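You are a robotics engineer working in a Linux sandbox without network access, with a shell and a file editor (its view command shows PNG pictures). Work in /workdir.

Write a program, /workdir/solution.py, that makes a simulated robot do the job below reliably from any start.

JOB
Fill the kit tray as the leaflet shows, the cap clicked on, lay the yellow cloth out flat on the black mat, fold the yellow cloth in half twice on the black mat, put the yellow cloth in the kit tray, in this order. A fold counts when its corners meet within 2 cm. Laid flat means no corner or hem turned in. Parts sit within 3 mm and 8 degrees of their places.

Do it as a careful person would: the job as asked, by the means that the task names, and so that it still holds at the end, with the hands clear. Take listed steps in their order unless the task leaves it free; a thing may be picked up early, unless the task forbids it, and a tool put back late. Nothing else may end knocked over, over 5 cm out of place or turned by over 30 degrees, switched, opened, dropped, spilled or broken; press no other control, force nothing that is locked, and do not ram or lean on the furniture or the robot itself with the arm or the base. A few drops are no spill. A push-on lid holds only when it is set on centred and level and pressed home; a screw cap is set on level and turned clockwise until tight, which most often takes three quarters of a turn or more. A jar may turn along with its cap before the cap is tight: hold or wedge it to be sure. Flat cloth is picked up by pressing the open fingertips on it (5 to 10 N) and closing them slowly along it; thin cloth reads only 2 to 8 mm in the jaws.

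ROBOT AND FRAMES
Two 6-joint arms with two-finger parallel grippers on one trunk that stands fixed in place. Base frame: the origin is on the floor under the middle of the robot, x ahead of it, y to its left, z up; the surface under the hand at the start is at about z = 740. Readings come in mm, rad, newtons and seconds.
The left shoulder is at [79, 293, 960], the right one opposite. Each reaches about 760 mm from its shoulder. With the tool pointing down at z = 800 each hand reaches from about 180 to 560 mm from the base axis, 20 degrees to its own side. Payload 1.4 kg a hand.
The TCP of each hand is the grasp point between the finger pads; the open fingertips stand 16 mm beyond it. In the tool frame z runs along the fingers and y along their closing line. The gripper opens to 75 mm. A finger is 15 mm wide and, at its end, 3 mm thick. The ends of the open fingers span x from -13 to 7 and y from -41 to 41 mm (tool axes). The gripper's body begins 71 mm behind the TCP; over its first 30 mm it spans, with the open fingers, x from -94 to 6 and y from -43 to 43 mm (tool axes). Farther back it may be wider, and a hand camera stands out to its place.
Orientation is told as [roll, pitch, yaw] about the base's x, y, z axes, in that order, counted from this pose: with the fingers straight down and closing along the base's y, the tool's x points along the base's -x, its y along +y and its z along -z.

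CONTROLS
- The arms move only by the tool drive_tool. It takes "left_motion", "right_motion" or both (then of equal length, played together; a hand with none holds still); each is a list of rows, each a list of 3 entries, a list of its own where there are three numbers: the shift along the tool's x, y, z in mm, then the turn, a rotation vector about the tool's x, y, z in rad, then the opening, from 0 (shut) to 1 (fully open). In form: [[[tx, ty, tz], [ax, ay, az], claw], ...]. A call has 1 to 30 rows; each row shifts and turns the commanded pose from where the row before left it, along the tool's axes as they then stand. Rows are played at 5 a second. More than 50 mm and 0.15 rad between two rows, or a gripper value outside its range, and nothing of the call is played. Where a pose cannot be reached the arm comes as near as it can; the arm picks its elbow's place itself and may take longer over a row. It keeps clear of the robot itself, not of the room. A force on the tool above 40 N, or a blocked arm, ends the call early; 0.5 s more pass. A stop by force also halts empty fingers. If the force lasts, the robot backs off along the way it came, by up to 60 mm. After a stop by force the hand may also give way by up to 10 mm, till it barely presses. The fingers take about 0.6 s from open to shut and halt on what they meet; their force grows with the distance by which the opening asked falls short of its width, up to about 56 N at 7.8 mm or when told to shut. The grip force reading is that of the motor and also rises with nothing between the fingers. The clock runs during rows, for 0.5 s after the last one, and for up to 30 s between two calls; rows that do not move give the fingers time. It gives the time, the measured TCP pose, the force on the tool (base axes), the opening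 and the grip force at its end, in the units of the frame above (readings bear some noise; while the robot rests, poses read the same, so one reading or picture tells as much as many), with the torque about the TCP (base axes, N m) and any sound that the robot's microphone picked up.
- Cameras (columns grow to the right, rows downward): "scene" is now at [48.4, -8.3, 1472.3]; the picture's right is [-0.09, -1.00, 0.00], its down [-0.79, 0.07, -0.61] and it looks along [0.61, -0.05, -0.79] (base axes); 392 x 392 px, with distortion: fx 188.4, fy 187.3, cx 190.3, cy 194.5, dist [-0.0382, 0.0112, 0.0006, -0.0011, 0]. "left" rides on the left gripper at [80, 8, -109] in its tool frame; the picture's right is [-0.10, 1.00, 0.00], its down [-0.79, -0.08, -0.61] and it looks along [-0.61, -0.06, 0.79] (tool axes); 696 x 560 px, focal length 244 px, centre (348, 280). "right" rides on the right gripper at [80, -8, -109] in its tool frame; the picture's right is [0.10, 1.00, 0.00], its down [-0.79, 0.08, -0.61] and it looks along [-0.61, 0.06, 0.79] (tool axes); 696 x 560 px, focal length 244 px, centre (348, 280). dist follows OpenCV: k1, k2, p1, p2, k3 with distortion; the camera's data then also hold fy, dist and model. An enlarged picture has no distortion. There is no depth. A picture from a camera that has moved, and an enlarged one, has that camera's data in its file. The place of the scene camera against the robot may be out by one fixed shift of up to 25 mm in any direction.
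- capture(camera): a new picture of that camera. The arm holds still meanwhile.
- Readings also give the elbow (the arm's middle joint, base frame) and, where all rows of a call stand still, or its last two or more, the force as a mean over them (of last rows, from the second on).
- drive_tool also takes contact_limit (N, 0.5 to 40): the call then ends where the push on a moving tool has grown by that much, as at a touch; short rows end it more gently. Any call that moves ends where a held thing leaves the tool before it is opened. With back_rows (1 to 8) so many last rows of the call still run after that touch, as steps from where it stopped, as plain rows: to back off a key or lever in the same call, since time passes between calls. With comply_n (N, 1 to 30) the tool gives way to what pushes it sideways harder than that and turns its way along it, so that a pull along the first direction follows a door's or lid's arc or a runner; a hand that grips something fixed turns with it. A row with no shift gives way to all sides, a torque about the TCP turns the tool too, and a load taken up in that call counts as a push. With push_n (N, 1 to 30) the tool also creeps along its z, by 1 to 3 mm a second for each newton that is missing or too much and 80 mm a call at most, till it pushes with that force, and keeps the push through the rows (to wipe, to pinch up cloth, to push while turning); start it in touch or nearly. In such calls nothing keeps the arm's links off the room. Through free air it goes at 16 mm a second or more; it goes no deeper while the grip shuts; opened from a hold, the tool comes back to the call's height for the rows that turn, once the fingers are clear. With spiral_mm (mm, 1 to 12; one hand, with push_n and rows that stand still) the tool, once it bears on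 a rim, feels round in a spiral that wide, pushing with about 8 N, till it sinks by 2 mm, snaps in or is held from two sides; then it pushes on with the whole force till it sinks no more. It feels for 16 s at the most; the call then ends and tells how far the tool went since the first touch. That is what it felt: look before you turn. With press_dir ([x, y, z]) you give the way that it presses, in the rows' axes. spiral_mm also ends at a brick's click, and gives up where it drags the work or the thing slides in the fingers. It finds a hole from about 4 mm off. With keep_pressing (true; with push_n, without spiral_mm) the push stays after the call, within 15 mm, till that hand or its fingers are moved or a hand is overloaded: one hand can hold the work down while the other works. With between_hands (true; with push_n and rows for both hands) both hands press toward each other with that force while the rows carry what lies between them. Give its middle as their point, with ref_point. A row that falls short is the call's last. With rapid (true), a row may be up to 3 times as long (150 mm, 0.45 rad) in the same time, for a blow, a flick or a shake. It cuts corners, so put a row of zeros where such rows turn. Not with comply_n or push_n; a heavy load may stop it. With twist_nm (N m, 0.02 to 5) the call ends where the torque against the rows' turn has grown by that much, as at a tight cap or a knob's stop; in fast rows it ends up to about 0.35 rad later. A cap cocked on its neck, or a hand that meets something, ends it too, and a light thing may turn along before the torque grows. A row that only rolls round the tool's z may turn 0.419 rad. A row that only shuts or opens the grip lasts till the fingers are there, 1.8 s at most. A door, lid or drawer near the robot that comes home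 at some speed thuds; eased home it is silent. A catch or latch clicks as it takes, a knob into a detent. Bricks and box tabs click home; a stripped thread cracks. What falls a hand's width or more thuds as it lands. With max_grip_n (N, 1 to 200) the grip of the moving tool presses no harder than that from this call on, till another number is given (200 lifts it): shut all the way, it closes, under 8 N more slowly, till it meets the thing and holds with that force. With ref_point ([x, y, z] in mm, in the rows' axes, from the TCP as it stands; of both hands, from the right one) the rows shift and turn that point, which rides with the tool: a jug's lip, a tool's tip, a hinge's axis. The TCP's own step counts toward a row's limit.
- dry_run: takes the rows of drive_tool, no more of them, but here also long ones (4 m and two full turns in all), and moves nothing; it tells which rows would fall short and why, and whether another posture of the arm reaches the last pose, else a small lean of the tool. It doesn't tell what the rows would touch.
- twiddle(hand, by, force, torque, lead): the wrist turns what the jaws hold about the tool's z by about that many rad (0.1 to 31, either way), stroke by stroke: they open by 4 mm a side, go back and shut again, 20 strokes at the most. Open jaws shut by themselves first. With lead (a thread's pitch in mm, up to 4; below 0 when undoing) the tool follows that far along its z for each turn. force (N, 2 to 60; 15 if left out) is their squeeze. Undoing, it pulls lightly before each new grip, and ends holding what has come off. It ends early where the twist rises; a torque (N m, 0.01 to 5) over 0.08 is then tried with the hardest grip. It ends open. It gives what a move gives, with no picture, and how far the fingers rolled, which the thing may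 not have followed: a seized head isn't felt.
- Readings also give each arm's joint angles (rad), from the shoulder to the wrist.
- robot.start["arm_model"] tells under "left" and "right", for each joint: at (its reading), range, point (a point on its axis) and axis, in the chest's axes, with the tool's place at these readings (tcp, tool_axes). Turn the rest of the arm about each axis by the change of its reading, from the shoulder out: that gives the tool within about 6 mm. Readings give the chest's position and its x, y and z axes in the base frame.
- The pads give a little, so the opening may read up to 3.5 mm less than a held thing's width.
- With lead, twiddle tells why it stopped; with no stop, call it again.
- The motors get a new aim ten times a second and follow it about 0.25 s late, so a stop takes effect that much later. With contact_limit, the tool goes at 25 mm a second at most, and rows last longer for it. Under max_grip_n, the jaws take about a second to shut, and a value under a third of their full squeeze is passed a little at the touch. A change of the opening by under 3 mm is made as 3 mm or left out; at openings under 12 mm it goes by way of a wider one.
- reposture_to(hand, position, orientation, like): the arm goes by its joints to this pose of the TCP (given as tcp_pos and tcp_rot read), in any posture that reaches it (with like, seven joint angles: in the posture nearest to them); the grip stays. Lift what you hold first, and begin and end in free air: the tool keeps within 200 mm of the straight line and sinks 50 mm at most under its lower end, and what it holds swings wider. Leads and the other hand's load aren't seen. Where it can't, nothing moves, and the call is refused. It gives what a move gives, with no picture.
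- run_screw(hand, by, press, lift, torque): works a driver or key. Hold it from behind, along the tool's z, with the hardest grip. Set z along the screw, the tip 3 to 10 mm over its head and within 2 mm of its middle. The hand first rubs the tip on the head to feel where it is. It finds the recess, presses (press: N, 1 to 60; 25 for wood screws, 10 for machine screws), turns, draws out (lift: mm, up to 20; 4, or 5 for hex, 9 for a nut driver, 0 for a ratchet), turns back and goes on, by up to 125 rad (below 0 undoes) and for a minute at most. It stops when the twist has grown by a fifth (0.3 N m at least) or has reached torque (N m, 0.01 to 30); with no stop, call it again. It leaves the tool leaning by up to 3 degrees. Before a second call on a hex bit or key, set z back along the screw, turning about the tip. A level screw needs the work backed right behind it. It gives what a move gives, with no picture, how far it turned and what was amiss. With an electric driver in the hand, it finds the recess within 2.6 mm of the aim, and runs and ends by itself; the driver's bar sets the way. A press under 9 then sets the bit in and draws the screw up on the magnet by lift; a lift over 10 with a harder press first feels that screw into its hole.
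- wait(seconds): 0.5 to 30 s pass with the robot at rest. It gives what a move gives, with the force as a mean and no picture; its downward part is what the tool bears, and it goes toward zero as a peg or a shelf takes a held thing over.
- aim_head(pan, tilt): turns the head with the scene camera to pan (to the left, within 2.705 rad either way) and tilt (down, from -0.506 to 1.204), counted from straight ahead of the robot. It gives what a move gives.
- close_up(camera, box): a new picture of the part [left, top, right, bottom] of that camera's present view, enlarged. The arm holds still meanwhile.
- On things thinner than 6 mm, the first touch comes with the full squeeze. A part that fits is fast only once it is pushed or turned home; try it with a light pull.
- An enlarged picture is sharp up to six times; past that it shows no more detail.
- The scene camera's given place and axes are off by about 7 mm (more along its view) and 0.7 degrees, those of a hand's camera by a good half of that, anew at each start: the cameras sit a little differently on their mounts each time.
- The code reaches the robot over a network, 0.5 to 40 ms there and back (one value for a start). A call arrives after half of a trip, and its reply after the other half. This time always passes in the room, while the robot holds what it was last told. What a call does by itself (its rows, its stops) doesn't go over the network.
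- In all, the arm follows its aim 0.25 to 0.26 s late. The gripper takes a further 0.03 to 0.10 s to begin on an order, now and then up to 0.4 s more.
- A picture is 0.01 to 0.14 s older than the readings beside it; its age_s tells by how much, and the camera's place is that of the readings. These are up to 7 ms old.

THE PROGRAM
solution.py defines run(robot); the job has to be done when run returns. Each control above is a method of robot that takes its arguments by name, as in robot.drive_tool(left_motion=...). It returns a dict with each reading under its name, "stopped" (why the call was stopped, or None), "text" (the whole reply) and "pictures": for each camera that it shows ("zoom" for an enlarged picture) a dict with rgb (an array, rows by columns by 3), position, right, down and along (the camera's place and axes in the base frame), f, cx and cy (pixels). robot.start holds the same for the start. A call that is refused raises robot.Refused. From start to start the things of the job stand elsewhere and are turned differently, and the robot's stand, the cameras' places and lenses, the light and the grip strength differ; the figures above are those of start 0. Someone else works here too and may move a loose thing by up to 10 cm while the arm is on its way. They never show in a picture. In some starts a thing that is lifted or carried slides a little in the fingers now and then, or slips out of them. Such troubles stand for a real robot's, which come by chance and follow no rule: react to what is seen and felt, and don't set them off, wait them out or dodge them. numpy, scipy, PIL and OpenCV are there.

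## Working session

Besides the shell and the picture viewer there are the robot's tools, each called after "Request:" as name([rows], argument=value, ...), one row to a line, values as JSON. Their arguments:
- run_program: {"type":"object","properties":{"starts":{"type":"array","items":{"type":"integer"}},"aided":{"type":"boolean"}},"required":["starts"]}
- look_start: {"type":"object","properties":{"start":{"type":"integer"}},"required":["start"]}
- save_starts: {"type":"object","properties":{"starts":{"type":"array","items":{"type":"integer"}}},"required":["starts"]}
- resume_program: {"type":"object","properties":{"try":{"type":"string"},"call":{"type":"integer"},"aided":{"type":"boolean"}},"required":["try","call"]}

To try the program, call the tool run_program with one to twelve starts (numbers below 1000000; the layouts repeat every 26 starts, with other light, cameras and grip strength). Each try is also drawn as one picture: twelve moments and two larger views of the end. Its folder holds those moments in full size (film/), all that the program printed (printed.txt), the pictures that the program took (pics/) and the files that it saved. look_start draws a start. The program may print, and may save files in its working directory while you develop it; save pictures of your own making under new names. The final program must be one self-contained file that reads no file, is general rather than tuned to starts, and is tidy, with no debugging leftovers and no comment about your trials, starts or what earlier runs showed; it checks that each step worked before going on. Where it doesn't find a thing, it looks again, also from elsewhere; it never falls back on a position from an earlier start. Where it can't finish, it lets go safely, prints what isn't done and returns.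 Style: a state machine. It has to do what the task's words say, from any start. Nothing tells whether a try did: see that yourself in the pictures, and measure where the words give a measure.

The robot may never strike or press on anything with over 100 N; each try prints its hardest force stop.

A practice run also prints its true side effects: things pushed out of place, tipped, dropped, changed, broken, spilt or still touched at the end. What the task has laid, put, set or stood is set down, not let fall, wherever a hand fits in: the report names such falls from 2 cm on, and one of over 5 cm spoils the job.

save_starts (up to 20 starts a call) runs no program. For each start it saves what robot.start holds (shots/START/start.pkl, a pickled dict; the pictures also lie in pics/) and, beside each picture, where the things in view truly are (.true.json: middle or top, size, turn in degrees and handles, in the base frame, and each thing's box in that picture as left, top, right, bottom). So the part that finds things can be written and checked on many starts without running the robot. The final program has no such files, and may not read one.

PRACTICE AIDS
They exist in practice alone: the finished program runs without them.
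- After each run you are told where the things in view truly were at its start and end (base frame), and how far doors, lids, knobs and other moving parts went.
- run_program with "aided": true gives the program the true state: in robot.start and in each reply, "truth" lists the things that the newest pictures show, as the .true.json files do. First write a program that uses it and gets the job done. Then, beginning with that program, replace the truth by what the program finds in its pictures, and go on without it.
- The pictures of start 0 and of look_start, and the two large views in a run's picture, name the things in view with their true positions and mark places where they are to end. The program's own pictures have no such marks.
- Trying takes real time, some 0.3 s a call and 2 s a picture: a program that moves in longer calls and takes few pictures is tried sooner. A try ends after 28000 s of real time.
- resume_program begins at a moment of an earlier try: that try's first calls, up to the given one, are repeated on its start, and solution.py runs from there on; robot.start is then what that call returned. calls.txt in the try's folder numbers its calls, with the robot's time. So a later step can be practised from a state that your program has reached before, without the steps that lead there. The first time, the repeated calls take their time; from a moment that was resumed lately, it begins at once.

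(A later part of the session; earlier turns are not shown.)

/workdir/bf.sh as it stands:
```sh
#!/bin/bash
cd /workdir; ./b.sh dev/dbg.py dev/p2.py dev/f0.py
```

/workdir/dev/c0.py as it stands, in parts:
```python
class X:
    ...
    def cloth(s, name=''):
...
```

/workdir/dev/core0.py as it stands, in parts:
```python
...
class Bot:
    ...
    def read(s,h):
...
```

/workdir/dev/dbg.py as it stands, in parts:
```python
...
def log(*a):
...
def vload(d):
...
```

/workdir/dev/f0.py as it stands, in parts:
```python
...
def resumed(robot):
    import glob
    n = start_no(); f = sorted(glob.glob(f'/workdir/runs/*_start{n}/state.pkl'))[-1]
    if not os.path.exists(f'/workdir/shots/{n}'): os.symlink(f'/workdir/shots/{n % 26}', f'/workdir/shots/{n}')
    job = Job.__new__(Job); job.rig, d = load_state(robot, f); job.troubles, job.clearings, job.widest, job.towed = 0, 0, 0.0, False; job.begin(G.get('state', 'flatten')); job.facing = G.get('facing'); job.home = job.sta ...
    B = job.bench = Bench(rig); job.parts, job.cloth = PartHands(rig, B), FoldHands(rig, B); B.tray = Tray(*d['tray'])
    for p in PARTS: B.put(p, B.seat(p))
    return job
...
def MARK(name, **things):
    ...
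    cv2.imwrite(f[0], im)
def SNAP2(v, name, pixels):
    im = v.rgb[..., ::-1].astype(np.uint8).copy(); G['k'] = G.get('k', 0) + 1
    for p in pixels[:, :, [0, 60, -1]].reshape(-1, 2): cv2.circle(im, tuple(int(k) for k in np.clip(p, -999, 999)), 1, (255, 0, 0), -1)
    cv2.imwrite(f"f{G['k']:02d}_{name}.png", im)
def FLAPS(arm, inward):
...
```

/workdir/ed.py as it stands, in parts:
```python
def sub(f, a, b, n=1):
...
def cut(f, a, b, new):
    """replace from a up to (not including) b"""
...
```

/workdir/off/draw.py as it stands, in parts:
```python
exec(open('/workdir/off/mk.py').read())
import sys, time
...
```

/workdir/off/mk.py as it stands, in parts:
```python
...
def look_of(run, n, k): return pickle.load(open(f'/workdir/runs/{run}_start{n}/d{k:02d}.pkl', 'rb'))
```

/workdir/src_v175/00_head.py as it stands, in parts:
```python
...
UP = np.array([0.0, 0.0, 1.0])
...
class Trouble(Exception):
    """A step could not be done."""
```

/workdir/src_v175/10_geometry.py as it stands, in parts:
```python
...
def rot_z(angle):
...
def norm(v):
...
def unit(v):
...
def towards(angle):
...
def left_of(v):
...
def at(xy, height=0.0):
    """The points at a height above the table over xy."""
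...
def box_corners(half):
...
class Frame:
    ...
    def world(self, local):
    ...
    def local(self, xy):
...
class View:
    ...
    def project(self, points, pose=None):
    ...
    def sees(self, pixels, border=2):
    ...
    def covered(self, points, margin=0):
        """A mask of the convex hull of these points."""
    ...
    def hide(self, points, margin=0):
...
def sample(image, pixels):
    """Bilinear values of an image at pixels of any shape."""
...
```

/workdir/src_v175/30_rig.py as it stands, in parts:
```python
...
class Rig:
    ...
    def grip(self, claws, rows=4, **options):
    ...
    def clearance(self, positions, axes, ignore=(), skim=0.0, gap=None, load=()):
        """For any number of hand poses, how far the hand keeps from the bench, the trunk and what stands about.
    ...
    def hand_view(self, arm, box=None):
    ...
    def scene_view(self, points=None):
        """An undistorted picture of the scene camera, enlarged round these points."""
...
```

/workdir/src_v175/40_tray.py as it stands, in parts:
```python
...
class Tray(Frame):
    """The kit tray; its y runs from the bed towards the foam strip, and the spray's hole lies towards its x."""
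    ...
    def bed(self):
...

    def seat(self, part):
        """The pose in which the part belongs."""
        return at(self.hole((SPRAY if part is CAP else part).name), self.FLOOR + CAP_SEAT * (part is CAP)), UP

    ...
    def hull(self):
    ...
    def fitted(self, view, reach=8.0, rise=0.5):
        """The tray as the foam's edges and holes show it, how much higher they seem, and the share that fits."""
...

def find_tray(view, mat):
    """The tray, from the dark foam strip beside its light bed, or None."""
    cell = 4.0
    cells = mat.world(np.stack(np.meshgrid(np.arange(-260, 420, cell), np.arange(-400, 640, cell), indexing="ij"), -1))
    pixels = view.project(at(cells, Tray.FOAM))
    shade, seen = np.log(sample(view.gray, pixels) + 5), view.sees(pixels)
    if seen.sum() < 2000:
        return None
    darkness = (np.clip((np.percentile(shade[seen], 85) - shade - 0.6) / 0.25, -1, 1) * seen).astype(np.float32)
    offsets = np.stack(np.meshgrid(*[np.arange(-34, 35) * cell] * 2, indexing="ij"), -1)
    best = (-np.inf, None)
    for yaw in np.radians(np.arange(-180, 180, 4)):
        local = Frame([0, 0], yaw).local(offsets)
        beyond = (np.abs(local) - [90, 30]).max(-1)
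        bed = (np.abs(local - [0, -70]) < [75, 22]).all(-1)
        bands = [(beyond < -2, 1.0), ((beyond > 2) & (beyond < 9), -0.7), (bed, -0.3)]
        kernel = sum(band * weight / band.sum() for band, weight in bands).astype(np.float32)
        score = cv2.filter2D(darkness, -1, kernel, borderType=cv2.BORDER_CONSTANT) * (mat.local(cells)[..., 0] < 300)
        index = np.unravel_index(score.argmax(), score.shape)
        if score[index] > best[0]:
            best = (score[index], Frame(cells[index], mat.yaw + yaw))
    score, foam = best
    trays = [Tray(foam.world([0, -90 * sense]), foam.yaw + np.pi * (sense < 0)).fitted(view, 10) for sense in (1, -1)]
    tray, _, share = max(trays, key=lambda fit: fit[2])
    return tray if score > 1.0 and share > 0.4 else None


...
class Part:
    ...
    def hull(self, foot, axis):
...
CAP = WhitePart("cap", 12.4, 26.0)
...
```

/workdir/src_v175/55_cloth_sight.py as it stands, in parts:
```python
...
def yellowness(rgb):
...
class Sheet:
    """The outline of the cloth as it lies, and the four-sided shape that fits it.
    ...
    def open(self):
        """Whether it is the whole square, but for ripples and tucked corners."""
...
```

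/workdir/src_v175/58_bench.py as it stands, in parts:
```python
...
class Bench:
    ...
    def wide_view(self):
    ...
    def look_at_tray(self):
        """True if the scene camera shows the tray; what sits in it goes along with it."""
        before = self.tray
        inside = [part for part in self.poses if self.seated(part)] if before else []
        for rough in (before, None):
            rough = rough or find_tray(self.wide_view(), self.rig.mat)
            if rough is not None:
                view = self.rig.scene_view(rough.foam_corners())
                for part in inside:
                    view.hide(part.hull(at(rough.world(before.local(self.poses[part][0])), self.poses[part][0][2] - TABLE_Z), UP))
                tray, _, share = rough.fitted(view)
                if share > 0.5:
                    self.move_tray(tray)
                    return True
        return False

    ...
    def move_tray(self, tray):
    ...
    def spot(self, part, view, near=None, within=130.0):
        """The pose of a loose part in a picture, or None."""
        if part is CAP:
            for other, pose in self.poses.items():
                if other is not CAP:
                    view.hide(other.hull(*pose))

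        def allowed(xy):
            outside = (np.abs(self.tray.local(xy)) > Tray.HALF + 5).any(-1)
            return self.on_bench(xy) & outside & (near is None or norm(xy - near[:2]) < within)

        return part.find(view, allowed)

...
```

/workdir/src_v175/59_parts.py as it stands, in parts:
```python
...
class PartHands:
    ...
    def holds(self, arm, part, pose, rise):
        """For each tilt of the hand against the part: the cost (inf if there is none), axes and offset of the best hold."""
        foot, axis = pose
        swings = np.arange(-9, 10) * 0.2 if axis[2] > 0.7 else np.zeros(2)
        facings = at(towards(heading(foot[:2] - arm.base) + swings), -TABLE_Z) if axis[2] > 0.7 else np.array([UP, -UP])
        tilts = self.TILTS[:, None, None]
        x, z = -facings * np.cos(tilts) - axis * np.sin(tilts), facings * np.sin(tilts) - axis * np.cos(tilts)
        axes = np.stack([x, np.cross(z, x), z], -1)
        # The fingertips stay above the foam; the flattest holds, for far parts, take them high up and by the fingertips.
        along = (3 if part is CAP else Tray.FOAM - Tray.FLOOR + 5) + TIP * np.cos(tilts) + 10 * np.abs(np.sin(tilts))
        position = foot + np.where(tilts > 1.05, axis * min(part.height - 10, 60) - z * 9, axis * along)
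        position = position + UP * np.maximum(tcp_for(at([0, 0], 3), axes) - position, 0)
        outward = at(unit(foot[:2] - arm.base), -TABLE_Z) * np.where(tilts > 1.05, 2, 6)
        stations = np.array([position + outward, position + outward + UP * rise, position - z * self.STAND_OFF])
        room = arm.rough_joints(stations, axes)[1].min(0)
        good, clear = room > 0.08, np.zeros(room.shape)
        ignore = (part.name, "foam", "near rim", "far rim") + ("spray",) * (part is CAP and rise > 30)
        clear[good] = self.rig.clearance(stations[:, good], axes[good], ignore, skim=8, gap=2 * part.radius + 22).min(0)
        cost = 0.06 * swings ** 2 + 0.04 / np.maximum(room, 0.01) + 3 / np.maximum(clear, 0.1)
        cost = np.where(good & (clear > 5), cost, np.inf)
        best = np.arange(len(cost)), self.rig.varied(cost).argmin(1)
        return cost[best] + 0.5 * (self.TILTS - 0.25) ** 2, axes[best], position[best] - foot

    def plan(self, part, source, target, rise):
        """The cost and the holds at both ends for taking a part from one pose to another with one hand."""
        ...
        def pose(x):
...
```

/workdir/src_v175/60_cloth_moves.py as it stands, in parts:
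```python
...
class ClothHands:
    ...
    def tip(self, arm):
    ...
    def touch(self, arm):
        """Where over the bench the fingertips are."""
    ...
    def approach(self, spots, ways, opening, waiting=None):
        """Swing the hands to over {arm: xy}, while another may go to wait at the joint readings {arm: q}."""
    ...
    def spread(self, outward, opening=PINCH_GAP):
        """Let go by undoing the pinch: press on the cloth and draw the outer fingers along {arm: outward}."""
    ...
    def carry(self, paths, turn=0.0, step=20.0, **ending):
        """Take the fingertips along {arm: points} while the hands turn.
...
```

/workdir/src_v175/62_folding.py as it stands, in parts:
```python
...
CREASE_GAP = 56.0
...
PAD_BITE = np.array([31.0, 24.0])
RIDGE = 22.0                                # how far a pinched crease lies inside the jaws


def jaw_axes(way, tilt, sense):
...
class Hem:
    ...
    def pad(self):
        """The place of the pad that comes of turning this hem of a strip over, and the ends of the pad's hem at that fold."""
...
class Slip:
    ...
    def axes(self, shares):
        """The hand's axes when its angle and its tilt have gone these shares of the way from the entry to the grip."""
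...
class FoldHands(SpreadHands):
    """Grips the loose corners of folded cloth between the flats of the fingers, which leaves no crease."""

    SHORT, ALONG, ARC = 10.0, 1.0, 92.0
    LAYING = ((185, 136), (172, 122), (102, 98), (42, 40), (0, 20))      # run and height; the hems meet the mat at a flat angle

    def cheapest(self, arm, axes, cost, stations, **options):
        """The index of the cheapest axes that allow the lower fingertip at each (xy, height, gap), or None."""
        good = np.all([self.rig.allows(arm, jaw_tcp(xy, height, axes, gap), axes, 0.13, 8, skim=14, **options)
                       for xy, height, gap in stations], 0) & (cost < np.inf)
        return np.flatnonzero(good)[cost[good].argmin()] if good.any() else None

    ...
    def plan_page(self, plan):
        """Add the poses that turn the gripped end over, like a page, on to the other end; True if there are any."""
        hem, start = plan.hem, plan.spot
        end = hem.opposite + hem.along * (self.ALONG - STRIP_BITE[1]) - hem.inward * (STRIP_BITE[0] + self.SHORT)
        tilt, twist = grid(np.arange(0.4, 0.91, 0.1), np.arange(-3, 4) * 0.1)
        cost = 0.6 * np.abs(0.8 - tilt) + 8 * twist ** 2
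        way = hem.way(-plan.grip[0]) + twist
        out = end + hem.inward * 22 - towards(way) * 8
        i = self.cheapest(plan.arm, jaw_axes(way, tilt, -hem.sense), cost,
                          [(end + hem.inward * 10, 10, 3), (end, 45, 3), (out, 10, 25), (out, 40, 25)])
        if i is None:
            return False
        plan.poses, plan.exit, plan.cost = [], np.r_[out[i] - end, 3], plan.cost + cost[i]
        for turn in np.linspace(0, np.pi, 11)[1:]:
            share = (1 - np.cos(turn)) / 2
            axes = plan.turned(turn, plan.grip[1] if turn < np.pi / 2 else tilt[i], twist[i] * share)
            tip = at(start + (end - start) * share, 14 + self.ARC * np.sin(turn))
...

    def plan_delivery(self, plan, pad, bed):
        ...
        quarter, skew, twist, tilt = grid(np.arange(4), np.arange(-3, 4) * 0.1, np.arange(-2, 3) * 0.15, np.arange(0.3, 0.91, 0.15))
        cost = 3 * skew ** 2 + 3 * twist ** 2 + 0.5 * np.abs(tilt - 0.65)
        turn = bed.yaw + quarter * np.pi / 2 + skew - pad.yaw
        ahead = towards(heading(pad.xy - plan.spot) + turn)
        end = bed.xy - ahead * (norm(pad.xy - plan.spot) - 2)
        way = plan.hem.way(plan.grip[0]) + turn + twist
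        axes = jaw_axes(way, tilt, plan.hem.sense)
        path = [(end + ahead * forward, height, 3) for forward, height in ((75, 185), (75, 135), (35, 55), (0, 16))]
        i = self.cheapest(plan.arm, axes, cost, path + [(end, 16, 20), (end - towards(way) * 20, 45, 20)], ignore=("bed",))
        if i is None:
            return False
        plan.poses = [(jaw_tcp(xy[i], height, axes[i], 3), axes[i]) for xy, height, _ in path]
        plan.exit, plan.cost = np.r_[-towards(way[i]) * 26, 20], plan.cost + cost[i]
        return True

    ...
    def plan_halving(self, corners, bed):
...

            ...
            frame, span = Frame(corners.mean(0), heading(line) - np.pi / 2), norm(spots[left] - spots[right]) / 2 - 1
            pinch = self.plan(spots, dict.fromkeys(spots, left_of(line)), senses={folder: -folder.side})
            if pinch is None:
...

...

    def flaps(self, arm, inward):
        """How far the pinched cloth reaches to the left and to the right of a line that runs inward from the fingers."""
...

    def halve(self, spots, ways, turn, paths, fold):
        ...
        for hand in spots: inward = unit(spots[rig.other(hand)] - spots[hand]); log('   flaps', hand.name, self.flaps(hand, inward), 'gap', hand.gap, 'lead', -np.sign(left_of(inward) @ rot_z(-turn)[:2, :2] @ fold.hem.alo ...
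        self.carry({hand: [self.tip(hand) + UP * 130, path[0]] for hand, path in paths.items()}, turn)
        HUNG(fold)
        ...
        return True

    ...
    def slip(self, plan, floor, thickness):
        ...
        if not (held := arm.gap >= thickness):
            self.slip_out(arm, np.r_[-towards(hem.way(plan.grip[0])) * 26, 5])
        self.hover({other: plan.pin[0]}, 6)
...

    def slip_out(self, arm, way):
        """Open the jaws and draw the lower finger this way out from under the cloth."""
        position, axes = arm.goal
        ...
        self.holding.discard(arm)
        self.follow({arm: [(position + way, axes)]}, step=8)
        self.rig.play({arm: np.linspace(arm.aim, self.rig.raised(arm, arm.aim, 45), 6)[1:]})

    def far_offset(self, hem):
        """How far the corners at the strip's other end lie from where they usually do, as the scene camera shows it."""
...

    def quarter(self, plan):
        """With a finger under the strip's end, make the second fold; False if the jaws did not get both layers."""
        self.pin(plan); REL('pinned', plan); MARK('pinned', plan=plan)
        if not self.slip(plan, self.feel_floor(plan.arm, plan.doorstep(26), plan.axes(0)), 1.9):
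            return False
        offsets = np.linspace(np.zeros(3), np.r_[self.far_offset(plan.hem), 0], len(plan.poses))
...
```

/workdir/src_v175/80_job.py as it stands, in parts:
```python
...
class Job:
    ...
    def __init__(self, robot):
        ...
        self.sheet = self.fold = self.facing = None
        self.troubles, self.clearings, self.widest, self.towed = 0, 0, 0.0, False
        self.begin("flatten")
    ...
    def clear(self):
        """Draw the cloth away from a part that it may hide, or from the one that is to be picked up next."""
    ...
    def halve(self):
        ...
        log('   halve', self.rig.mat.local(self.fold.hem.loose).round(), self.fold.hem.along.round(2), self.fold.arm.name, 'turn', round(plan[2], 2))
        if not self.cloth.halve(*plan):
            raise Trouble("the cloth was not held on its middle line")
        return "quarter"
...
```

View /workdir/view/a.png

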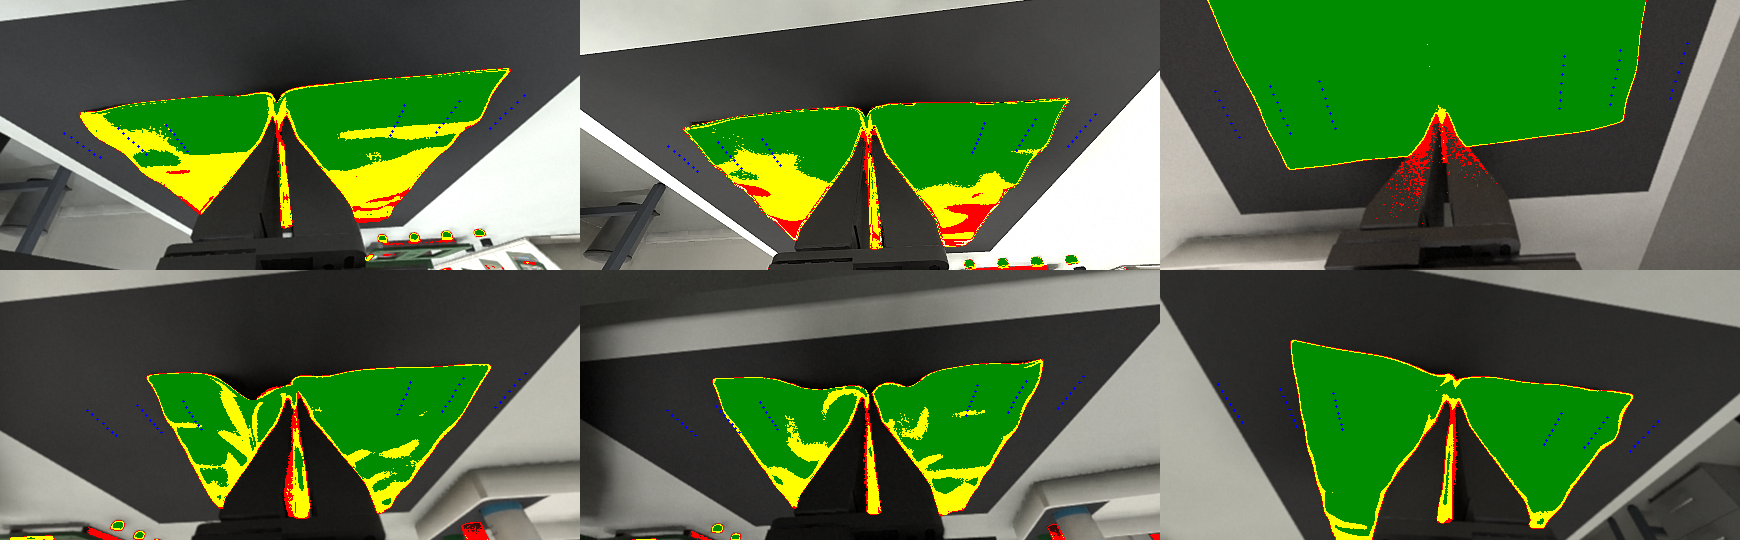

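```bash
cd /workdir; cat > /tmp/e.py <<'E'
from ed import *
f='src/40_tray.py'
sub(f,'''def find_tray(view, mat):
    """The tray, from the dark foam strip beside its light bed, or None."""''','''def find_tray(view, mat, last=None):
    """The tray, from the dark foam strip beside its light bed, or None; it faces more or less as it did last."""''')
sub(f,'''    trays = [Tray(foam.world([0, -90 * sense]), foam.yaw + np.pi * (sense < 0)).fitted(view, 10) for sense in (1, -1)]
''','''    senses = (1, -1) if last is None else (np.sign(np.cos(foam.yaw - last.yaw)),)
    trays = [Tray(foam.world([0, -90 * sense]), foam.yaw + np.pi * (sense < 0)).fitted(view, 10) for sense in senses]
''')
sub(f,'''    return tray if score > 1.0 and share > 0.4 else None''','''    return tray if score > 1.0 and share > (0.4 if last is None else 0.15) else None''')
f='src/58_bench.py'
sub(f,'''find_tray(self.wide_view(), self.rig.mat)''','''find_tray(self.wide_view(), self.rig.mat, before)''')
sub(f,'''                tray, _, share = rough.fitted(view)
                if share > 0.5:
                    self.move_tray(tray)
                    return True
''','''                for reach in (8, 16):
                    tray, _, share = rough.fitted(view, reach)
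                    if share > 0.5:
                        self.move_tray(tray)
                        return True
''')
sub(f,'''            for other, pose in self.poses.items():
                if other is not CAP:
                    view.hide(other.hull(*pose))

        def allowed(xy):
            outside = (np.abs(self.tray.local(xy)) > Tray.HALF + 5).any(-1)
''','''            for other, pose in self.poses.items():
                behind = near is not None and norm(pose[0] - view.position) > norm(near - view.position)
                if other is not CAP:
                    view.hidden |= view.covered(other.hull(*pose)) & ~(behind and view.covered(CAP.hull(near, UP), view.f / 40))

        def allowed(xy):
            outside = (np.abs(self.tray.local(xy)) > Tray.HALF + 5).any(-1) | self.in_bed(xy) & (part is not CAP)
''')
sub(f,'''    def seat(self, part):
        """Where the part belongs."""''','''    def in_bed(self, xy):
        return (np.abs(self.tray.bed.local(xy)) < 86).all(-1)

    def seat(self, part):
        """Where the part belongs."""''')
f='src/59_parts.py'
sub(f,'''        clear[good] = self.rig.clearance(stations[:, good], axes[good], ignore,''','''        if self.bench.in_bed(foot[:2]):
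            ignore = (part.name, "bed")
        clear[good] = self.rig.clearance(stations[:, good], axes[good], ignore,''')

f='src/62_folding.py'
sub(f,'''RIDGE = 22.0                                # how far a pinched crease lies inside the jaws
''','''RIDGE = 22.0                                # how far a pinched crease lies inside the jaws
SLANT = 3.5                                 # the crease is off the middle at one end, as the inner layer creeps in the second fold
''')
sub(f,'SHORT, ALONG, ARC = 10.0, 1.0, 92.0','SHORT, ALONG, ARC = 9.0, 3.0, 92.0')
sub(f,'share = (1 - np.cos(turn)) / 2','share = max(turn / np.pi, (1 - np.cos(turn)) / 2)')
sub(f,'''            pinch = self.plan(spots, dict.fromkeys(spots, left_of(line)), senses''','''            spots[folder] = spots[folder] + left_of(line) * side * SLANT
            pinch = self.plan(spots, dict.fromkeys(spots, left_of(line)), senses''')
cut(f,'    def flaps(self, arm, inward):','        self.carry({hand: [self.tip(hand) + UP * 130','''    def reaches(self, view, starts, way, steps, height):
        """How far the cloth reaches this way from each row of starting points, where the picture shows it; else nan."""
        pixels = view.project(at(starts[:, None] + way * steps[:, None], height))
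        reaches = (steps[0] + (steps[1] - steps[0]) * (sample(yellowness(view.rgb), pixels) > 0.4).sum(-1))[view.sees(pixels).all(-1)]
        return np.median(reaches) if len(reaches) > 2 else np.nan

    def lopsided(self, arm, inward, way):
        """How much farther the pinched cloth reaches this way from the fingers than the other way."""
        view, starts = self.rig.hand_view(arm), self.touch(arm) + inward * np.arange(0, 31, 5)[:, None]
        one, other = (self.reaches(view, starts, way * sense, np.arange(70, 135, 0.5), 2) for sense in (1, -1))
        log('   flaps', arm.name, one, other, 'gap', arm.gap); FLAPS(arm, inward); SNAP2(view, 'flaps_' + arm.name)
        return np.nan_to_num(one - other)

    def halve(self, spots, ways, turn, paths, fold, leeway):
        """Make the first fold, and leave one finger under its end; False if the cloth was not caught evenly."""
        rig, arm = self.rig, fold.arm
        self.approach(spots, ways, CREASE_GAP)
        inward, way = unit(spots[rig.other(arm)] - spots[arm]), rot_z(-turn)[:2, :2] @ fold.hem.along
        if not self.pinch(spots, CREASE_GAP) or max(abs(self.lopsided(arm, inward, way) - 2 * SLANT),
                                                    abs(self.lopsided(rig.other(arm), -inward, way))) > leeway:
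            self.spread({hand: self.axes[hand][:2, 1] for hand in spots}, 20)
            return False
''')
cut(f,'    def far_offset(self, hem):','    def quarter(self, plan):','''    def corner_offset(self, view, corner, ways, usual):
        """How far a corner of the strip lies from where it usually does, along the two ways that lead out of the cloth there."""
        reaches = [self.reaches(view, corner - aside * np.arange(12, 33, 4)[:, None], way, np.arange(-25, 25, 0.5), 3)
                   for way, aside in (ways, ways[::-1])]
        return np.clip(np.nan_to_num(np.subtract(reaches, usual)), -12, 12)

    def far_offset(self, hem):
        """How the second fold's end has to shift for the strip as it lies; a shift along the strip counts at both its ends."""
        view, ways = self.rig.scene_view(at(hem.opposite + box_corners([60, 60]))), np.array([hem.inward, hem.along])
        offset = self.corner_offset(view, hem.opposite, ways, [5.5, 7.0])
        log('   far', offset.round(1)); SNAP2(view, 'far')
        return (offset * [1.8, 0.5]) @ ways

''')
sub(f,'''MARK('pinned', plan=plan)
''','''MARK('pinned', plan=plan)
        view = self.rig.hand_view(plan.arm); log('   nearby', self.corner_offset(view, plan.hem.loose, np.array([-plan.hem.inward, plan.hem.along]), [0, 0]).round(1)); SNAP2(view, 'near')
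''')
# delivery
sub(f,'''        cost = 3 * skew ** 2 + 3 * twist ** 2 + 0.5 * np.abs(tilt - 0.65)''','''        cost = 3 * skew ** 2 + 3 * twist ** 2 + 0.5 * np.abs(tilt - 0.75)''')
sub(f,'''(norm(pad.xy - plan.spot) - 2)''','''(norm(pad.xy - plan.spot) - 5)''')
sub(f,'''(35, 55), (0, 16))]
        i = self.cheapest(plan.arm, axes, cost, path + [(end, 16, 20), (end - towards(way) * 20, 45, 20)], ignore=("bed",))''','''(35, 55), (0, 13))]
        leaving = [(end - towards(way) * back, height, 20) for back, height in ((0, 13), (20, 15), (44, 36))]
        i = self.cheapest(plan.arm, axes, cost, path + leaving, ignore=("bed",))''')
sub(f,'''        plan.exit, plan.cost = np.r_[-towards(way[i]) * 26, 20], plan.cost + cost[i]''','''        plan.exit, plan.cost = [np.r_[xy[i] - end[i], height - 13] for xy, height, _ in leaving[1:]], plan.cost + cost[i]''')
sub(f,'''plan.poses, plan.exit, plan.cost = [], np.r_[out[i] - end, 3], plan.cost''','''plan.poses, plan.exit, plan.cost = [], [np.r_[out[i] - end, 3]], plan.cost''')
sub(f,'''self.slip_out(arm, np.r_[-towards(hem.way(plan.grip[0])) * 26, 5])''','''self.slip_out(arm, [np.r_[-towards(hem.way(plan.grip[0])) * 26, 5]])''')
sub(f,'''    def slip_out(self, arm, way):
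        """Open the jaws and draw the lower finger this way out from under the cloth."""''','''    def slip_out(self, arm, offsets):
        """Open the jaws and draw the lower finger out from under the cloth, by way of these offsets."""''')
sub(f,'''[(position + way, axes)]}, step=8)''','''[(position + offset, axes) for offset in offsets]}, step=8)''')
f='src/80_job.py'
sub(f,'''        if not self.cloth.halve(*plan):
            raise Trouble("the cloth was not held on its middle line")''','''        self.halvings += 1
        if not self.cloth.halve(*plan, leeway=10 + 2 * self.halvings):
            raise Trouble("the cloth was not held on its middle line")''')
sub(f,'''self.troubles, self.clearings, self.widest, self.towed = 0, 0, 0.0, False''','''self.troubles, self.clearings, self.halvings, self.widest, self.towed = 0, 0, 0, 0.0, False''')
sub('dev/f0.py','''def SNAP2(v, name, pixels):''','''def SNAP2(v, name):''') if 'def SNAP2' in open('dev/f0.py').read() else None
E
python3 /tmp/e.py; grep -n "SNAP2" dev/*.py | cut -c1-80; sed -i "/for p in pixels\[:, :, \[0, 60, -1\]\]/d" dev/*.py; sed -i 's/job.troubles, job.clearings, job.widest, job.towed = 0, 0, 0.0, False/job.troubles, job.clearings, job.halvings, job.widest, job.towed = 0, 0, 0, 0.0, False/' dev/*.py off/*.py; cat src/61_spreading.py
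```

```text
dev/f0.py:92:def SNAP2(v, name):


# ---------------------------------------------------------------- laying the cloth out

HANG = 290.0                                # from this height the cloth hangs free


class Grab:
    """Two corners of the cloth's outline, and how likely they are the two ends of one of its hems.

    A hem is as long as a side, the more nearly so the less crumpled the cloth is, and it is evenly lit up to its
    edge where a fold is shaded."""

    def __init__(self, outline, left, right, view):
        self.left, self.right = left, right
        self.chord = norm(left.xy - right.xy)
        self.line = (left.xy - right.xy) / self.chord
        arc = min((np.roll(outline, -a.index, 0)[:(b.index - a.index) % len(outline)] for a, b in ((left, right), (right, left))), key=len)
        pixels = np.array([view.project(at(arc + left_of(unit(np.gradient(arc, axis=0))) * depth, 3))[15:-15] for depth in (4, 14)])
        steps = np.abs(np.diff(np.log(sample(view.gray, pixels) + 1), axis=0))[0, view.sees(pixels).all(0)]
        shading = (steps.sum() + 0.5) / (len(steps) + 5)
        self.leeway = np.interp(area(outline) / SIDE ** 2, [0.6, 0.8], [70, 15])
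        misfit = max(abs(len(arc) - SIDE - 2) - 9, 0) / self.leeway
        self.worth = expit((266 - self.chord) / 3) * expit(0.65 * np.log(left.belief * right.belief) - np.log(shading + 0.01) - misfit - 2.3)
        self.sense = 1 if cross2(self.line, outline.mean(0) - right.xy) > 0 else -1       # the hands move away from the cloth

    def shifted(self, shift):
        """The same pair, if the cloth lay elsewhere."""
        grab = copy.deepcopy(self)
        grab.left.xy, grab.right.xy = self.left.xy + shift, self.right.xy + shift
        return grab

    def matches(self, ends):
        """Whether it takes the cloth at these two points."""
        return norm(np.array([[self.left.xy], [self.right.xy]]) - ends).min(0).max() < 40


class Lane:
    """A way to lay the hanging cloth at a place: the hands come down along a run, from a start that may lie aside.

    If it begins beyond the bench's front edge, that edge opens whatever is turned under at the trailing hem."""

    def __init__(self, place, sense, run, aside=0.0, combs=False):
        self.place, self.sense, self.run, self.aside, self.combs, self.cost = place, sense, run, aside, combs, np.inf

    def paths(self, arms, span):
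        run, lift = self.run, 15 * (self.sense > 0)
        backs, heights = np.array([run, run, run - 30, run - 90, 50, 0]), (HANG, 195 + lift, 165 + lift, 140, 35, 15)
        middles = np.c_[self.sense * (SIDE / 2 - 9 - backs), np.sign(self.aside) * np.maximum(abs(self.aside) + backs - run, 0)]
        return {arm: [at(self.place.world(middle + [0, arm.side * span / 2]), height) for middle, height in zip(middles, heights)]
                for arm in arms}


class SpreadHands(ClothHands):
    """Lifts the cloth by its corners until it hangs free, and lays it down again while drawing it along."""

    OPENING = 42.0
    HEM_SPAN = SIDE - 2 * OPENING - 12      # between the fingertips, when they hold the two ends of a hem
    SINGLE = 3.1                            # a pinch of one layer reads less than this

    def __init__(self, rig, bench):
        super().__init__(rig, bench)
        self.lanes, self.hints, self.tried = None, [], []

    def free(self, points, margin=8.0):
        """Whether cloth that lies at these points keeps off what stands on the bench."""
        return all((np.abs(frame.local(points)) > half + margin).any(-1).all() for frame, half, _ in self.rig.obstacles.values())

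    def lift_paths(self, ends, place, span):
        """Paths from the two ends of the held edge up and round, to span apart over the place; and the turn."""
        held = Frame(ends.mean(0), heading(ends[0] - ends[1]) - np.pi / 2)
        turn, widths = wrap(place.yaw - held.yaw), np.interp(range(6), [-1, 1], [norm(ends[0] - ends[1]), span])
        frames = [Frame(held.xy + (place.xy - held.xy) * share, held.yaw + turn * share) for share in np.linspace(0, 1, 6)]
        return {arm: [at(frame.world([0, arm.side * width / 2]), height)
                      for frame, width, height in zip(frames, widths, (80, 200, 260, 280, HANG, HANG))] for arm in self.rig.arms}, turn

    def lane_cost(self, lane):
        """How awkward a lane is for the hands; inf if they cannot go along it."""
        paths, place = lane.paths(self.rig.arms, self.HEM_SPAN), lane.place
        if min(path[0][0] for path in paths.values()) < BEAM_FRONT + (18 if lane.combs else 45):
            return np.inf
        self.adopt(dict.fromkeys(paths, (place.yaw, hand_axes(place.yaw, 0.3))))
        swept = place.world(np.stack(grid(-lane.sense * np.arange(130, lane.run - 90, 20), np.arange(-125, 126, 25)), -1))
        return (self.carry_cost(paths, 0.0, level=True) + 0.2 * (lane.run < 290) + 0.4 * (not self.free(swept))
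                + 0.5 * (not lane.combs) + abs(lane.aside) / 300)

    def find_lanes(self):
        """The lanes to those places on the mat where the hands can go on to fold the cloth, best first."""
        mat, arms, lanes = self.rig.mat, self.rig.arms, []
        for x, y in zip(*grid([-20, 0, 20], [-38, -20, 0, 20, 38])):
            places = [Frame(mat.world([x, y]), yaw) for yaw in mat.yaw + np.arange(-1, 2) * np.pi / 2 if abs(yaw) < 1]
            plans = [self.plan({arm: place.world([0, arm.side * (SIDE / 2 - 12)]) for arm in arms}, dict.fromkeys(arms, place.axes[0]))
                     for place in places]
            if not any(plans) or not self.free(polygon_samples(places[0].world(box_corners([SIDE / 2] * 2)), 8, 0)[0]):
                continue
            over = (Lane(Frame(places[0].xy, mat.yaw), 1, x + SIDE / 2 - 9 - BENCH_EDGE + beyond, aside, True)
                    for beyond in (26, 14) for aside in (0, 30, 60, -60, 90, -90, 120, -120))
            options = [Lane(place, sense, run) for place in places for sense in (1, -1) for run in (330, 280)]
            for lane in options + list(itertools.islice((lane for lane in over if self.lane_cost(lane) < np.inf), 1)):
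                lane.cost = self.lane_cost(lane) + min(plan[0] for plan in plans if plan) + 0.1 * np.hypot(x / 20, y / 38)
                lanes.append(lane)
        return sorted((lane for lane in lanes if lane.cost < np.inf), key=lambda lane: lane.cost)

    def corners_of(self, sheet, views):
        """The corners of the cloth's outline, with what the last move tells about them."""
        corners = [corner for corner in find_corners(sheet.outline, views) if self.rig.mat.local(corner.xy)[0] > -MAT_HALF[0] - 22]
        for corner, (xy, odds) in itertools.product(corners, self.hints):
            xy = sheet.outline[(sheet.outline @ xy).argmax()] if norm(xy) < 2 else xy
            if norm(corner.xy - xy) < 30:
                corner.belief = odds * corner.belief / (1 + (odds - 1) * corner.belief)
        return corners

    def grabs_of(self, sheet, corners, view):
        """The pairs of corners, the most promising first.

        A pair that was tried just now counts for less. A tucked corner is to trail, and over the bench's edge at best."""
        grabs = [Grab(sheet.outline, a, b, view) for a, b in itertools.permutations(corners, 2)
                 if norm(a.xy - b.xy) > 150 and unit(a.xy - b.xy)[1] > -0.5]
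        for grab in grabs:
            grab.worth *= 0.4 ** sum(grab.matches(ends) for ends in self.tried) / self.rig.varied(1.0) ** 2
            if sheet.open:
                nicks = [sheet.nicks[norm(sheet.corners - corner.xy).argmin()] for corner in (grab.left, grab.right)]
                grab.worth *= np.interp(nicks, [4, 12], [1, 0.35]).prod() * (0.5 if grab.sense < 0 and self.lanes[0].combs else 1)
        return sorted(grabs, key=lambda grab: -grab.worth)

    def make_room(self, tip, spot, line):
        """The cost, the left hand's axes while it holds the cloth at tip, and the right hand's way to pinch at spot; or None."""
        left, right = self.rig.arms
        axes, *holding = self.carry_axes(left, tip, 0.0, False)
        costs, yaws, pinches = self.postures(right, spot, line, 0.6, [-1])
        best = cheapest_pair([(0.2 * holding[0], holding[1]), (costs, right.balls(tcp_for(at(spot), pinches), pinches))])
        return best and (best[0], axes[best[1][0]], (yaws[best[1][1]], pinches[best[1][1]]))

    def lane_for(self, ends, sense, span):
        """The cost and the lane for laying the cloth that the hands hold at these ends, or None."""
        for lane in [lane for lane in self.lanes if lane.sense == sense][:16]:
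            lift, turn = self.lift_paths(ends, lane.place, span)
            if (self.carry_cost(lane.paths(self.rig.arms, span), turn, level=True) < 2.5
                    and self.carry_cost(lift, np.linspace(0, turn, 6)) < 2.5):
                return lane.cost + 0.1 * turn ** 2, lane
        return None

    def plan_grab(self, grab):
        """The cost, the spots and the hands' ways for laying the cloth by these two corners, or None."""
        left, right = self.rig.arms
        spots = {arm: corner.xy + corner.inward * 16 - arm.side * grab.line * self.OPENING / 2
                 for arm, corner in ((left, grab.left), (right, grab.right))}
        first = self.plan({left: spots[left]}, {left: grab.line}, 0.6, {left: -1})
        if first is None:
            return None
        self.adopt(first[1])
        taut = grab.line * np.clip(grab.chord - 205, 0, self.OPENING) / 2
        ends = np.array([spots[left] - taut, spots[right] + taut])
        second = self.make_room(at(ends[0], 12), ends[1], grab.line)
        if second is None:
            return None
        self.adopt({right: second[2]})
        lane = self.lane_for(ends, grab.sense, max(norm(ends[0] - ends[1]), self.HEM_SPAN))
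        return lane and (first[0] + second[0] + lane[0], spots, first[1] | {right: second[2]})

    def best_grab(self, grabs):
        """The most promising of the pairs that the hands can take, with its plan; or None."""
        best = (0.0, None)
        for grab in grabs[:14]:
            plan = grab.worth > best[0] and self.plan_grab(grab)
            if plan and grab.worth / (1 + 0.15 * plan[0]) > best[0]:
                best = (grab.worth / (1 + 0.15 * plan[0]), (grab, *plan[1:]))
        return best[1]

    def take_pair(self, grab, spots, ways):
        """Pinch one corner, lean that hand out of the way and pinch the other; True if both hold."""
        rig, (left, right) = self.rig, self.rig.arms
        axes = ways[right][1]
        places = (tcp_for(at(spots[right] - grab.line * 110 + [ahead, 0], 150), axes) for ahead in (0, 40, 80))
        aside = next((right.reach((place, axes)) for place in places if rig.allows(right, place, axes[None], 0.1, 25)), None)
        self.approach({left: spots[left]}, ways, self.OPENING, None if aside is None else {right: aside})
        if not self.take(left, spots[left], -grab.left.inward, self.OPENING, within=grab.leeway + 22):
            return False
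        give = np.r_[grab.line, 0] * -np.clip(grab.chord - 205, 0, self.OPENING) / 2
        tip, spot, upright = at(self.tip(left)[:2], 12), spots[right] - give[:2] * 0.6, left.goal
        room = self.make_room(tip + give, spot, grab.line)
        if room is not None:
            self.follow({left: [(tcp_for(tip, room[1]), room[1])]})
            self.approach({right: spot}, {right: room[2]}, self.OPENING)
            if self.take(right, spot, -grab.right.inward, self.OPENING, give, grab.leeway + 22):
                return True
            rig.park(right)
            self.follow({left: [upright]})
        log('   room', room is not None)
        self.spread({left: grab.line}, self.OPENING)
        return False

    def lay_by_pair(self, grab, spots, ways):
        """True if the cloth was lifted by both corners and laid on the mat."""
        rig, (left, right) = self.rig, self.rig.arms
        self.tried.append(np.array([grab.left.xy, grab.right.xy]))
        if not self.take_pair(grab, spots, ways):
            return False
        self.hints, self.tried = [], []
        ends = np.array([self.tip(arm)[:2] for arm in rig.arms])
        span = max(norm(ends[0] - ends[1]), self.HEM_SPAN + 2 * self.OPENING - sum(self.bite.values()))
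        found = self.lane_for(ends, grab.sense, span) or self.lane_for(ends, -grab.sense, span)
        if found is None:
            return False
        lane = found[1]
        place, sense = lane.place, lane.sense
        lift, turn = self.lift_paths(ends, place, span)
        log('   gaps', left.gap, right.gap, 'width', round(norm(ends[0] - ends[1])), 'span', round(span), 'turn', round(turn, 2), 'lane', rig.mat.local(place.xy), round(place.yaw, 2), (lane.sense, round(lane.run)), lane.aside, 'COMBS' * lane.combs, list(self.bite.values()))
        self.carry({arm: path[:1] for arm, path in lift.items()})
        self.carry({arm: path[1:] for arm, path in lift.items()}, turn)
        paths = lane.paths(rig.arms, span)
        self.carry({arm: path[:1] for arm, path in paths.items()})
        self.carry({arm: path[1:] for arm, path in paths.items()}, level=True)
        kept, odds = self.holds(*spots), [2.0 if arm.gap < self.SINGLE else 0.4 for arm in rig.arms]
        self.spread({arm: place.axes[1] * arm.side for arm in spots}, self.OPENING)
        self.tried = [place.world([[sense * SIDE / 2, arm.side * (span / 2 + self.OPENING + 6)] for arm in rig.arms])]
        self.hints = [*zip(self.tried[0], odds), (-sense * place.axes[0], 2.0)]
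        return kept

    def plan_tow(self, grab):
        """The corner and the plan for drawing the cloth along the bench until both hands reach this pair; or None."""
        mat, options = self.rig.mat, []
        for (corner, other), arm, sense in itertools.product(itertools.permutations([grab.left, grab.right]), self.rig.arms, (1, -1)):
            middle, line = mat.world([-20, 10]), unit(corner.xy - other.xy)
            way, spot = unit(middle - other.xy), corner.xy + corner.inward * 16 - line * self.OPENING / 2
            end = middle + way * 95
            plan = way @ line > 0.2 and (end - spot) @ way > 50 and self.plan({arm: spot}, {arm: line}, 0.8, {arm: sense})
            if plan:
                self.adopt(plan[1])
                path = [at(spot, 50), at((spot + end) / 2, 60), at(end, 15)]
                turn = wrap(heading(way) + sense * np.pi / 2 - plan[1][arm][0])
                cost = plan[0] + self.carry_cost({arm: path}, np.linspace(0, turn, 3), level=True) - way @ line
                options.append((cost, corner, arm, spot, plan[1], path, turn))
        best = min(options, key=lambda option: option[0], default=(np.inf,))
        return best[1:] if best[0] < np.inf else None

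    def tow(self, corner, arm, spot, ways, path, turn):
        """True if the cloth was drawn along the bench by the corner."""
        self.approach({arm: spot}, ways, self.OPENING)
        if not self.take(arm, spot, -corner.inward, self.OPENING):
            return False
        log('   tow gap', arm.gap, arm.name, 'turn', round(turn, 2), self.rig.mat.local(np.array(path)[[0, -1]]).round())
        way = unit(path[-1][:2] - spot)
        self.carry({arm: [self.tip(arm) + UP * 40, *path[1:]]}, turn + ways[arm][0] - self.yaw[arm], level=True)
        kept, odds = self.holds(arm), 3.0 if arm.gap < self.SINGLE else 0.5
        self.spread({arm: way}, self.OPENING)
        self.hints, self.tried = [(path[-1][:2] + way * self.OPENING, odds)], []
        return kept

    def plan_trail(self, corner):
        """The corner and the plan for lifting the cloth by it and drawing it out where both hands reach it; or None."""
        mat, options = self.rig.mat, []
        spot = corner.xy + corner.inward * (13 + self.OPENING / 2)
        for arm, sense in itertools.product(self.rig.arms, (1, -1)):
            plan = self.plan({arm: spot}, {arm: corner.inward}, 0.8, {arm: sense})
            if plan is None:
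                continue
            self.adopt(plan[1])
            lines = []
            for x, y, way in zip(*grid([-60, -20, 20, 60], [-30, 0, 30, 60], np.arange(16) * np.pi / 8)):
                lane = Frame(mat.world([x, y]), way)
                strip = lane.world(np.stack(grid(np.arange(-190, 171, 30), [-70, 0, 70]), -1))
                if self.free(strip, 20) and mat.local(strip)[:, 0].min() > -165 and strip[:, 0].min() > 200:
                    lines.append((norm(lane.xy - [400, 0]) / 300 + 0.6 * np.cos(way) ** 2, lane))
            for cost, lane in sorted(lines, key=lambda line: line[0])[:24]:
                path = [at(lane.world([along, 0]), height) for along, height in ((-190, 335), (-175, 300), (100, 35), (140, 15))]
                turn = wrap(lane.yaw + sense * np.pi / 2 - plan[1][arm][0] + np.pi)
                options.append((cost + plan[0] + self.carry_cost({arm: path}, turn, level=True), corner, arm, spot, plan[1], path, turn))
        best = min(options, key=lambda option: option[0], default=(np.inf,))
        return best[1:] if best[0] < np.inf else None

    def trail(self, corner, arm, spot, ways, path, turn):
        """True if the cloth was lifted by the corner and drawn out behind it."""
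        self.approach({arm: spot}, ways, self.OPENING)
        if not self.take(arm, spot, -corner.inward, self.OPENING):
            return False
        start, way = self.tip(arm), unit(path[-1] - path[0] - UP * (path[-1] - path[0])[2])[:2]
        log('   gap', arm.gap, arm.name, 'turn', round(turn, 2), self.rig.mat.local(np.array(path)[[0, -1]]).round())
        self.carry({arm: [start + UP * 70, at(start + (path[0] - start) * 0.3, 280), path[0]]}, turn + ways[arm][0] - self.yaw[arm])
        self.carry({arm: path[1:]}, level=True)
        kept, odds = self.holds(arm), 3.0 if arm.gap < self.SINGLE else 0.5
        self.spread({arm: way}, self.OPENING)
        self.hints, self.tried = [(path[-1][:2] + way * (self.OPENING + 10), odds), (-way, 4.0)], []
        return kept

    def plan_stroke(self, starts, ends):
        """The cost, the tracks and the axes for drawing two points of the cloth to their ends, or None."""
        count, plans = int(norm(ends - starts).max() / 12) + 3, []
        for arms in (self.rig.arms, self.rig.arms[::-1]):
            tracks = {arm: np.linspace(start, end, count) for arm, start, end in zip(arms, starts, ends)}
            plan = self.shove_plan(tracks, 0.0)
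            if plan is not None:
                plans.append((plan[0], tracks, plan[1]))
        return min(plans, key=lambda plan: plan[0], default=None)

    def plan_drawing(self, sheet, grab):
        """A stroke on the leading corners that draws the spread cloth to where both hands reach this pair; or None."""
        mat = self.rig.mat
        for shift in sorted(np.stack(grid([-40, 0, 40], np.arange(-220, 221, 40)), -1) @ mat.axes, key=norm):
            outline = sheet.outline + shift
            if (mat.local(outline)[:, 0].min() > -MAT_HALF[0] and self.free(outline, 15)
                    and all(self.plan_grab(grab.shifted(shift - unit(shift) * short)) for short in (0, 18))):
                leading = sheet.outline[sheet.tips[np.argsort(sheet.corners @ shift)[2:]]]
                for depth in (35, 70):
                    starts = leading + unit(sheet.centre - leading) * depth
                    if plan := self.plan_stroke(starts, starts + shift):
                        return plan
        return None

    def plan_roll(self, sheet, k):
        """A stroke that rolls out a tucked corner: pressed behind its flap, the cloth is drawn away from it."""
        inward, nick = unit(sheet.centre - sheet.corners[k]), sheet.nicks[k]
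        shift = inward * (20 + 2 * nick)
        if self.rig.mat.local(sheet.corners + shift)[:, 0].min() < -MAT_HALF[0] - 22 or not self.free(sheet.outline + shift, 0):
            return None
        for depth, aside in ((290, 0), (255, 0), (230, 60), (230, -60), (190, 100), (190, -100)):
            starts = sheet.corners[k] + np.array([inward * (2 * nick + 15), inward * depth + left_of(inward) * aside])
            plan = self.plan_stroke(starts, starts + shift)
            if plan is not None:
                return plan
        return None

    def fetch(self, spot):
        """True if the cloth was pinched at this spot and set down on the mat."""
        plans = [self.plan({arm: spot}, {arm: left_of(unit(spot - arm.base))}, 1.0) for arm in self.rig.arms]
        if not any(plans):
            return False
        ways = min(filter(None, plans), key=lambda plan: plan[0])[1]
        spots = dict.fromkeys(ways, spot)
        self.approach(spots, ways, self.OPENING)
        held = self.pinch(spots, self.OPENING)
        self.carry(dict.fromkeys(ways, [at(spot, 60), at(spot + (self.rig.mat.xy - spot) * 0.3, 220)]))
        self.let_go()
        return held

    def plan_clearing(self, xy):
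        """A stroke that draws the cloth along the bench, away from this place; or None."""
        outline, along = self.bench.cloth, self.rig.mat.axes[1]
        edge, way = outline[norm(outline - xy).argmin()], along * np.sign((outline.mean(0) - xy) @ along)
        starts = [edge + unit(outline.mean(0) - edge) * depth for depth in (40, 55, 70)]
        tracks = ({arm: np.linspace(start, start + way * 60, 6)} for start in starts for arm in self.rig.arms)
        return next(((track, plan[1]) for track in tracks if (plan := self.shove_plan(track, 0.0))), None)

    def plan_smoothing(self, sheet, place):
        """A stroke on two opposite corners that presses them down, squares the cloth up and takes it towards the place."""
        yaw = sheet.frame.yaw + np.clip(wrap(4 * (place.yaw - sheet.frame.yaw)) / 4, -0.25, 0.25)
        aims = Frame(place.xy, yaw).world(box_corners([SIDE / 2 + 2] * 2))
        inward = unit(sheet.centre - sheet.corners)
        needs = np.maximum(sheet.nicks[:2], sheet.nicks[2:]) - sheet.diagonals / 3
        for depth, k in itertools.product((20, 45, 80), np.argsort(-needs)):
            plan = self.plan_stroke((sheet.corners + inward * depth)[k::2], (aims + unit(place.xy - aims) * depth)[k::2])
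            if plan is not None:
                return plan
        return None
```

```bash
cd /workdir; grep -h "^#\|gaps\|roll\|draw\|grab\|stroke" runs/175_start169/log.txt | cut -c1-175 | sed -n '8,60p' | grep -v "grab\|roll False"; cat > /tmp/a.py <<'E'
exec(open('/workdir/off/mk.py').read())
ims=[]
for k in range(4,16):
    try: d=look_of(175,169,k)
    except: continue
    v=vload(d['view']); s=Sheet(d['outline'],d['mat'][1]); i=s.nicks.argmax(); p=v.project(at(s.corners[i]+unit(s.centre-s.corners[i])*25,2))
    im=cv2.getRectSubPix(v.rgb[...,::-1].astype(np.uint8),(130,130),tuple(map(float,p))); im=cv2.resize(im,(260,260),interpolation=cv2.INTER_CUBIC)
    for c in d['C']: 
        q=(v.project(c)-p)*2+130; cv2.circle(im,tuple(int(x) for x in np.clip(q,-999,999)),3,(255,0,0),1)
    cv2.putText(im,f'{k} c{i} {s.nicks[i]:.0f}',(5,20),0,.6,(255,255,255),2); ims.append(im)
while len(ims)%6: ims.append(0*ims[0])
cv2.imwrite('view/a.png',np.vstack([np.hstack(ims[i:i+6]) for i in range(0,len(ims),6)]))
E
python3 /tmp/a.py
```

```text
   gaps 2.6 2.9 width 148 span 154 turn -1.44 lane [20. 38.] -0.77 (1, 332) 0 COMBS [42.0, 42.0]
#4 call 478 area 45376 sides [222. 209. 169. 241.] diag [304. 288.] nicks [7.3 1.5 0.8 1.5] bulge 24.4
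   gaps 2.2 2.2 width 154 span 154 turn -1.69 lane [20. 38.] -0.77 (1, 332) 0 COMBS [42.0, 42.0]
#5 call 513 area 55585 sides [255. 189. 249. 238.] diag [316. 342.] nicks [1.5 1.4 0.1 0.8] bulge 18.9
   gaps 2.2 2.2 width 160 span 160 turn -1.57 lane [20. 38.] -0.77 (1, 332) 0 COMBS [42.0, 42.0]
#6 call 552 area 64650 sides [254. 254. 249. 251.] diag [359. 354.] nicks [ 0.2 13.9  1.2  0.2] bulge 3.4
   roll True
   stroke (np.float64(0.0), [(array([-71., 135.]), array([  2., -48.])), (array([107., -37.]), array([  2., -48.]))])
#7 call 567 area 65025 sides [254. 256. 250. 253.] diag [358. 358.] nicks [ 0.4 13.9  1.   0.9] bulge 3.9
   stroke False
   draw [(array([-33., 102.]), array([-43.,  13.])), (array([-39., -94.]), array([-43.,  13.]))] cpu 38
#8 call 587 area 65910 sides [256. 257. 254. 251.] diag [360. 359.] nicks [ 0.3 12.8  1.4  0.6] bulge 3.3
   gaps 1.9 2.2 width 153 span 154 turn -0.09 lane [20. 38.] -0.77 (1, 332) 0 COMBS [42.0, 42.0]
#9 call 623 area 64543 sides [255. 255. 249. 247.] diag [359. 353.] nicks [ 0.  13.1  1.1  0.1] bulge 6.3
   roll True
   stroke (np.float64(0.0), [(array([-75., 139.]), array([  1., -46.])), (array([100., -38.]), array([  1., -46.]))])
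#10 call 642 area 64858 sides [250. 256. 252. 252.] diag [357. 356.] nicks [ 0.6 13.5  1.1  0.4] bulge 5.5
   stroke False
   draw [(array([-15.,  78.]), array([-43.,  13.])), (array([-28., -67.]), array([-43.,  13.]))] cpu 41
#11 call 662 area 65330 sides [254. 257. 255. 246.] diag [358. 357.] nicks [ 0.3 13.3  3.   0.1] bulge 5.0
   gaps 1.9 2.2 width 155 span 155 turn -0.05 lane [20. 38.] -0.77 (1, 332) 0 COMBS [42.0, 42.0]
#12 call 702 area 64801 sides [254. 257. 250. 247.] diag [358. 356.] nicks [ 0.5 14.9  1.2  0.4] bulge 3.7
   roll True
   stroke (np.float64(0.0), [(array([-75., 140.]), array([  2., -50.])), (array([102., -31.]), array([  2., -50.]))])
#13 call 718 area 64590 sides [250. 256. 250. 250.] diag [357. 355.] nicks [ 0.4 14.1  1.2  0.5] bulge 5.1
   stroke False
   draw [(array([-35., 105.]), array([-43.,  13.])), (array([-40., -92.]), array([-43.,  13.]))] cpu 45
#14 call 735 area 65443 sides [255. 259. 253. 246.] diag [359. 357.] nicks [ 0.4 14.1  2.   0.5] bulge 5.3
   gaps 1.9 2.2 width 155 span 155 turn -0.09 lane [20. 38.] -0.77 (1, 332) 0 COMBS [42.0, 42.0]
#15 call 771 area 64478 sides [255. 257. 248. 246.] diag [356. 355.] nicks [ 0.3 13.7  1.   0.7] bulge 4.5
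```

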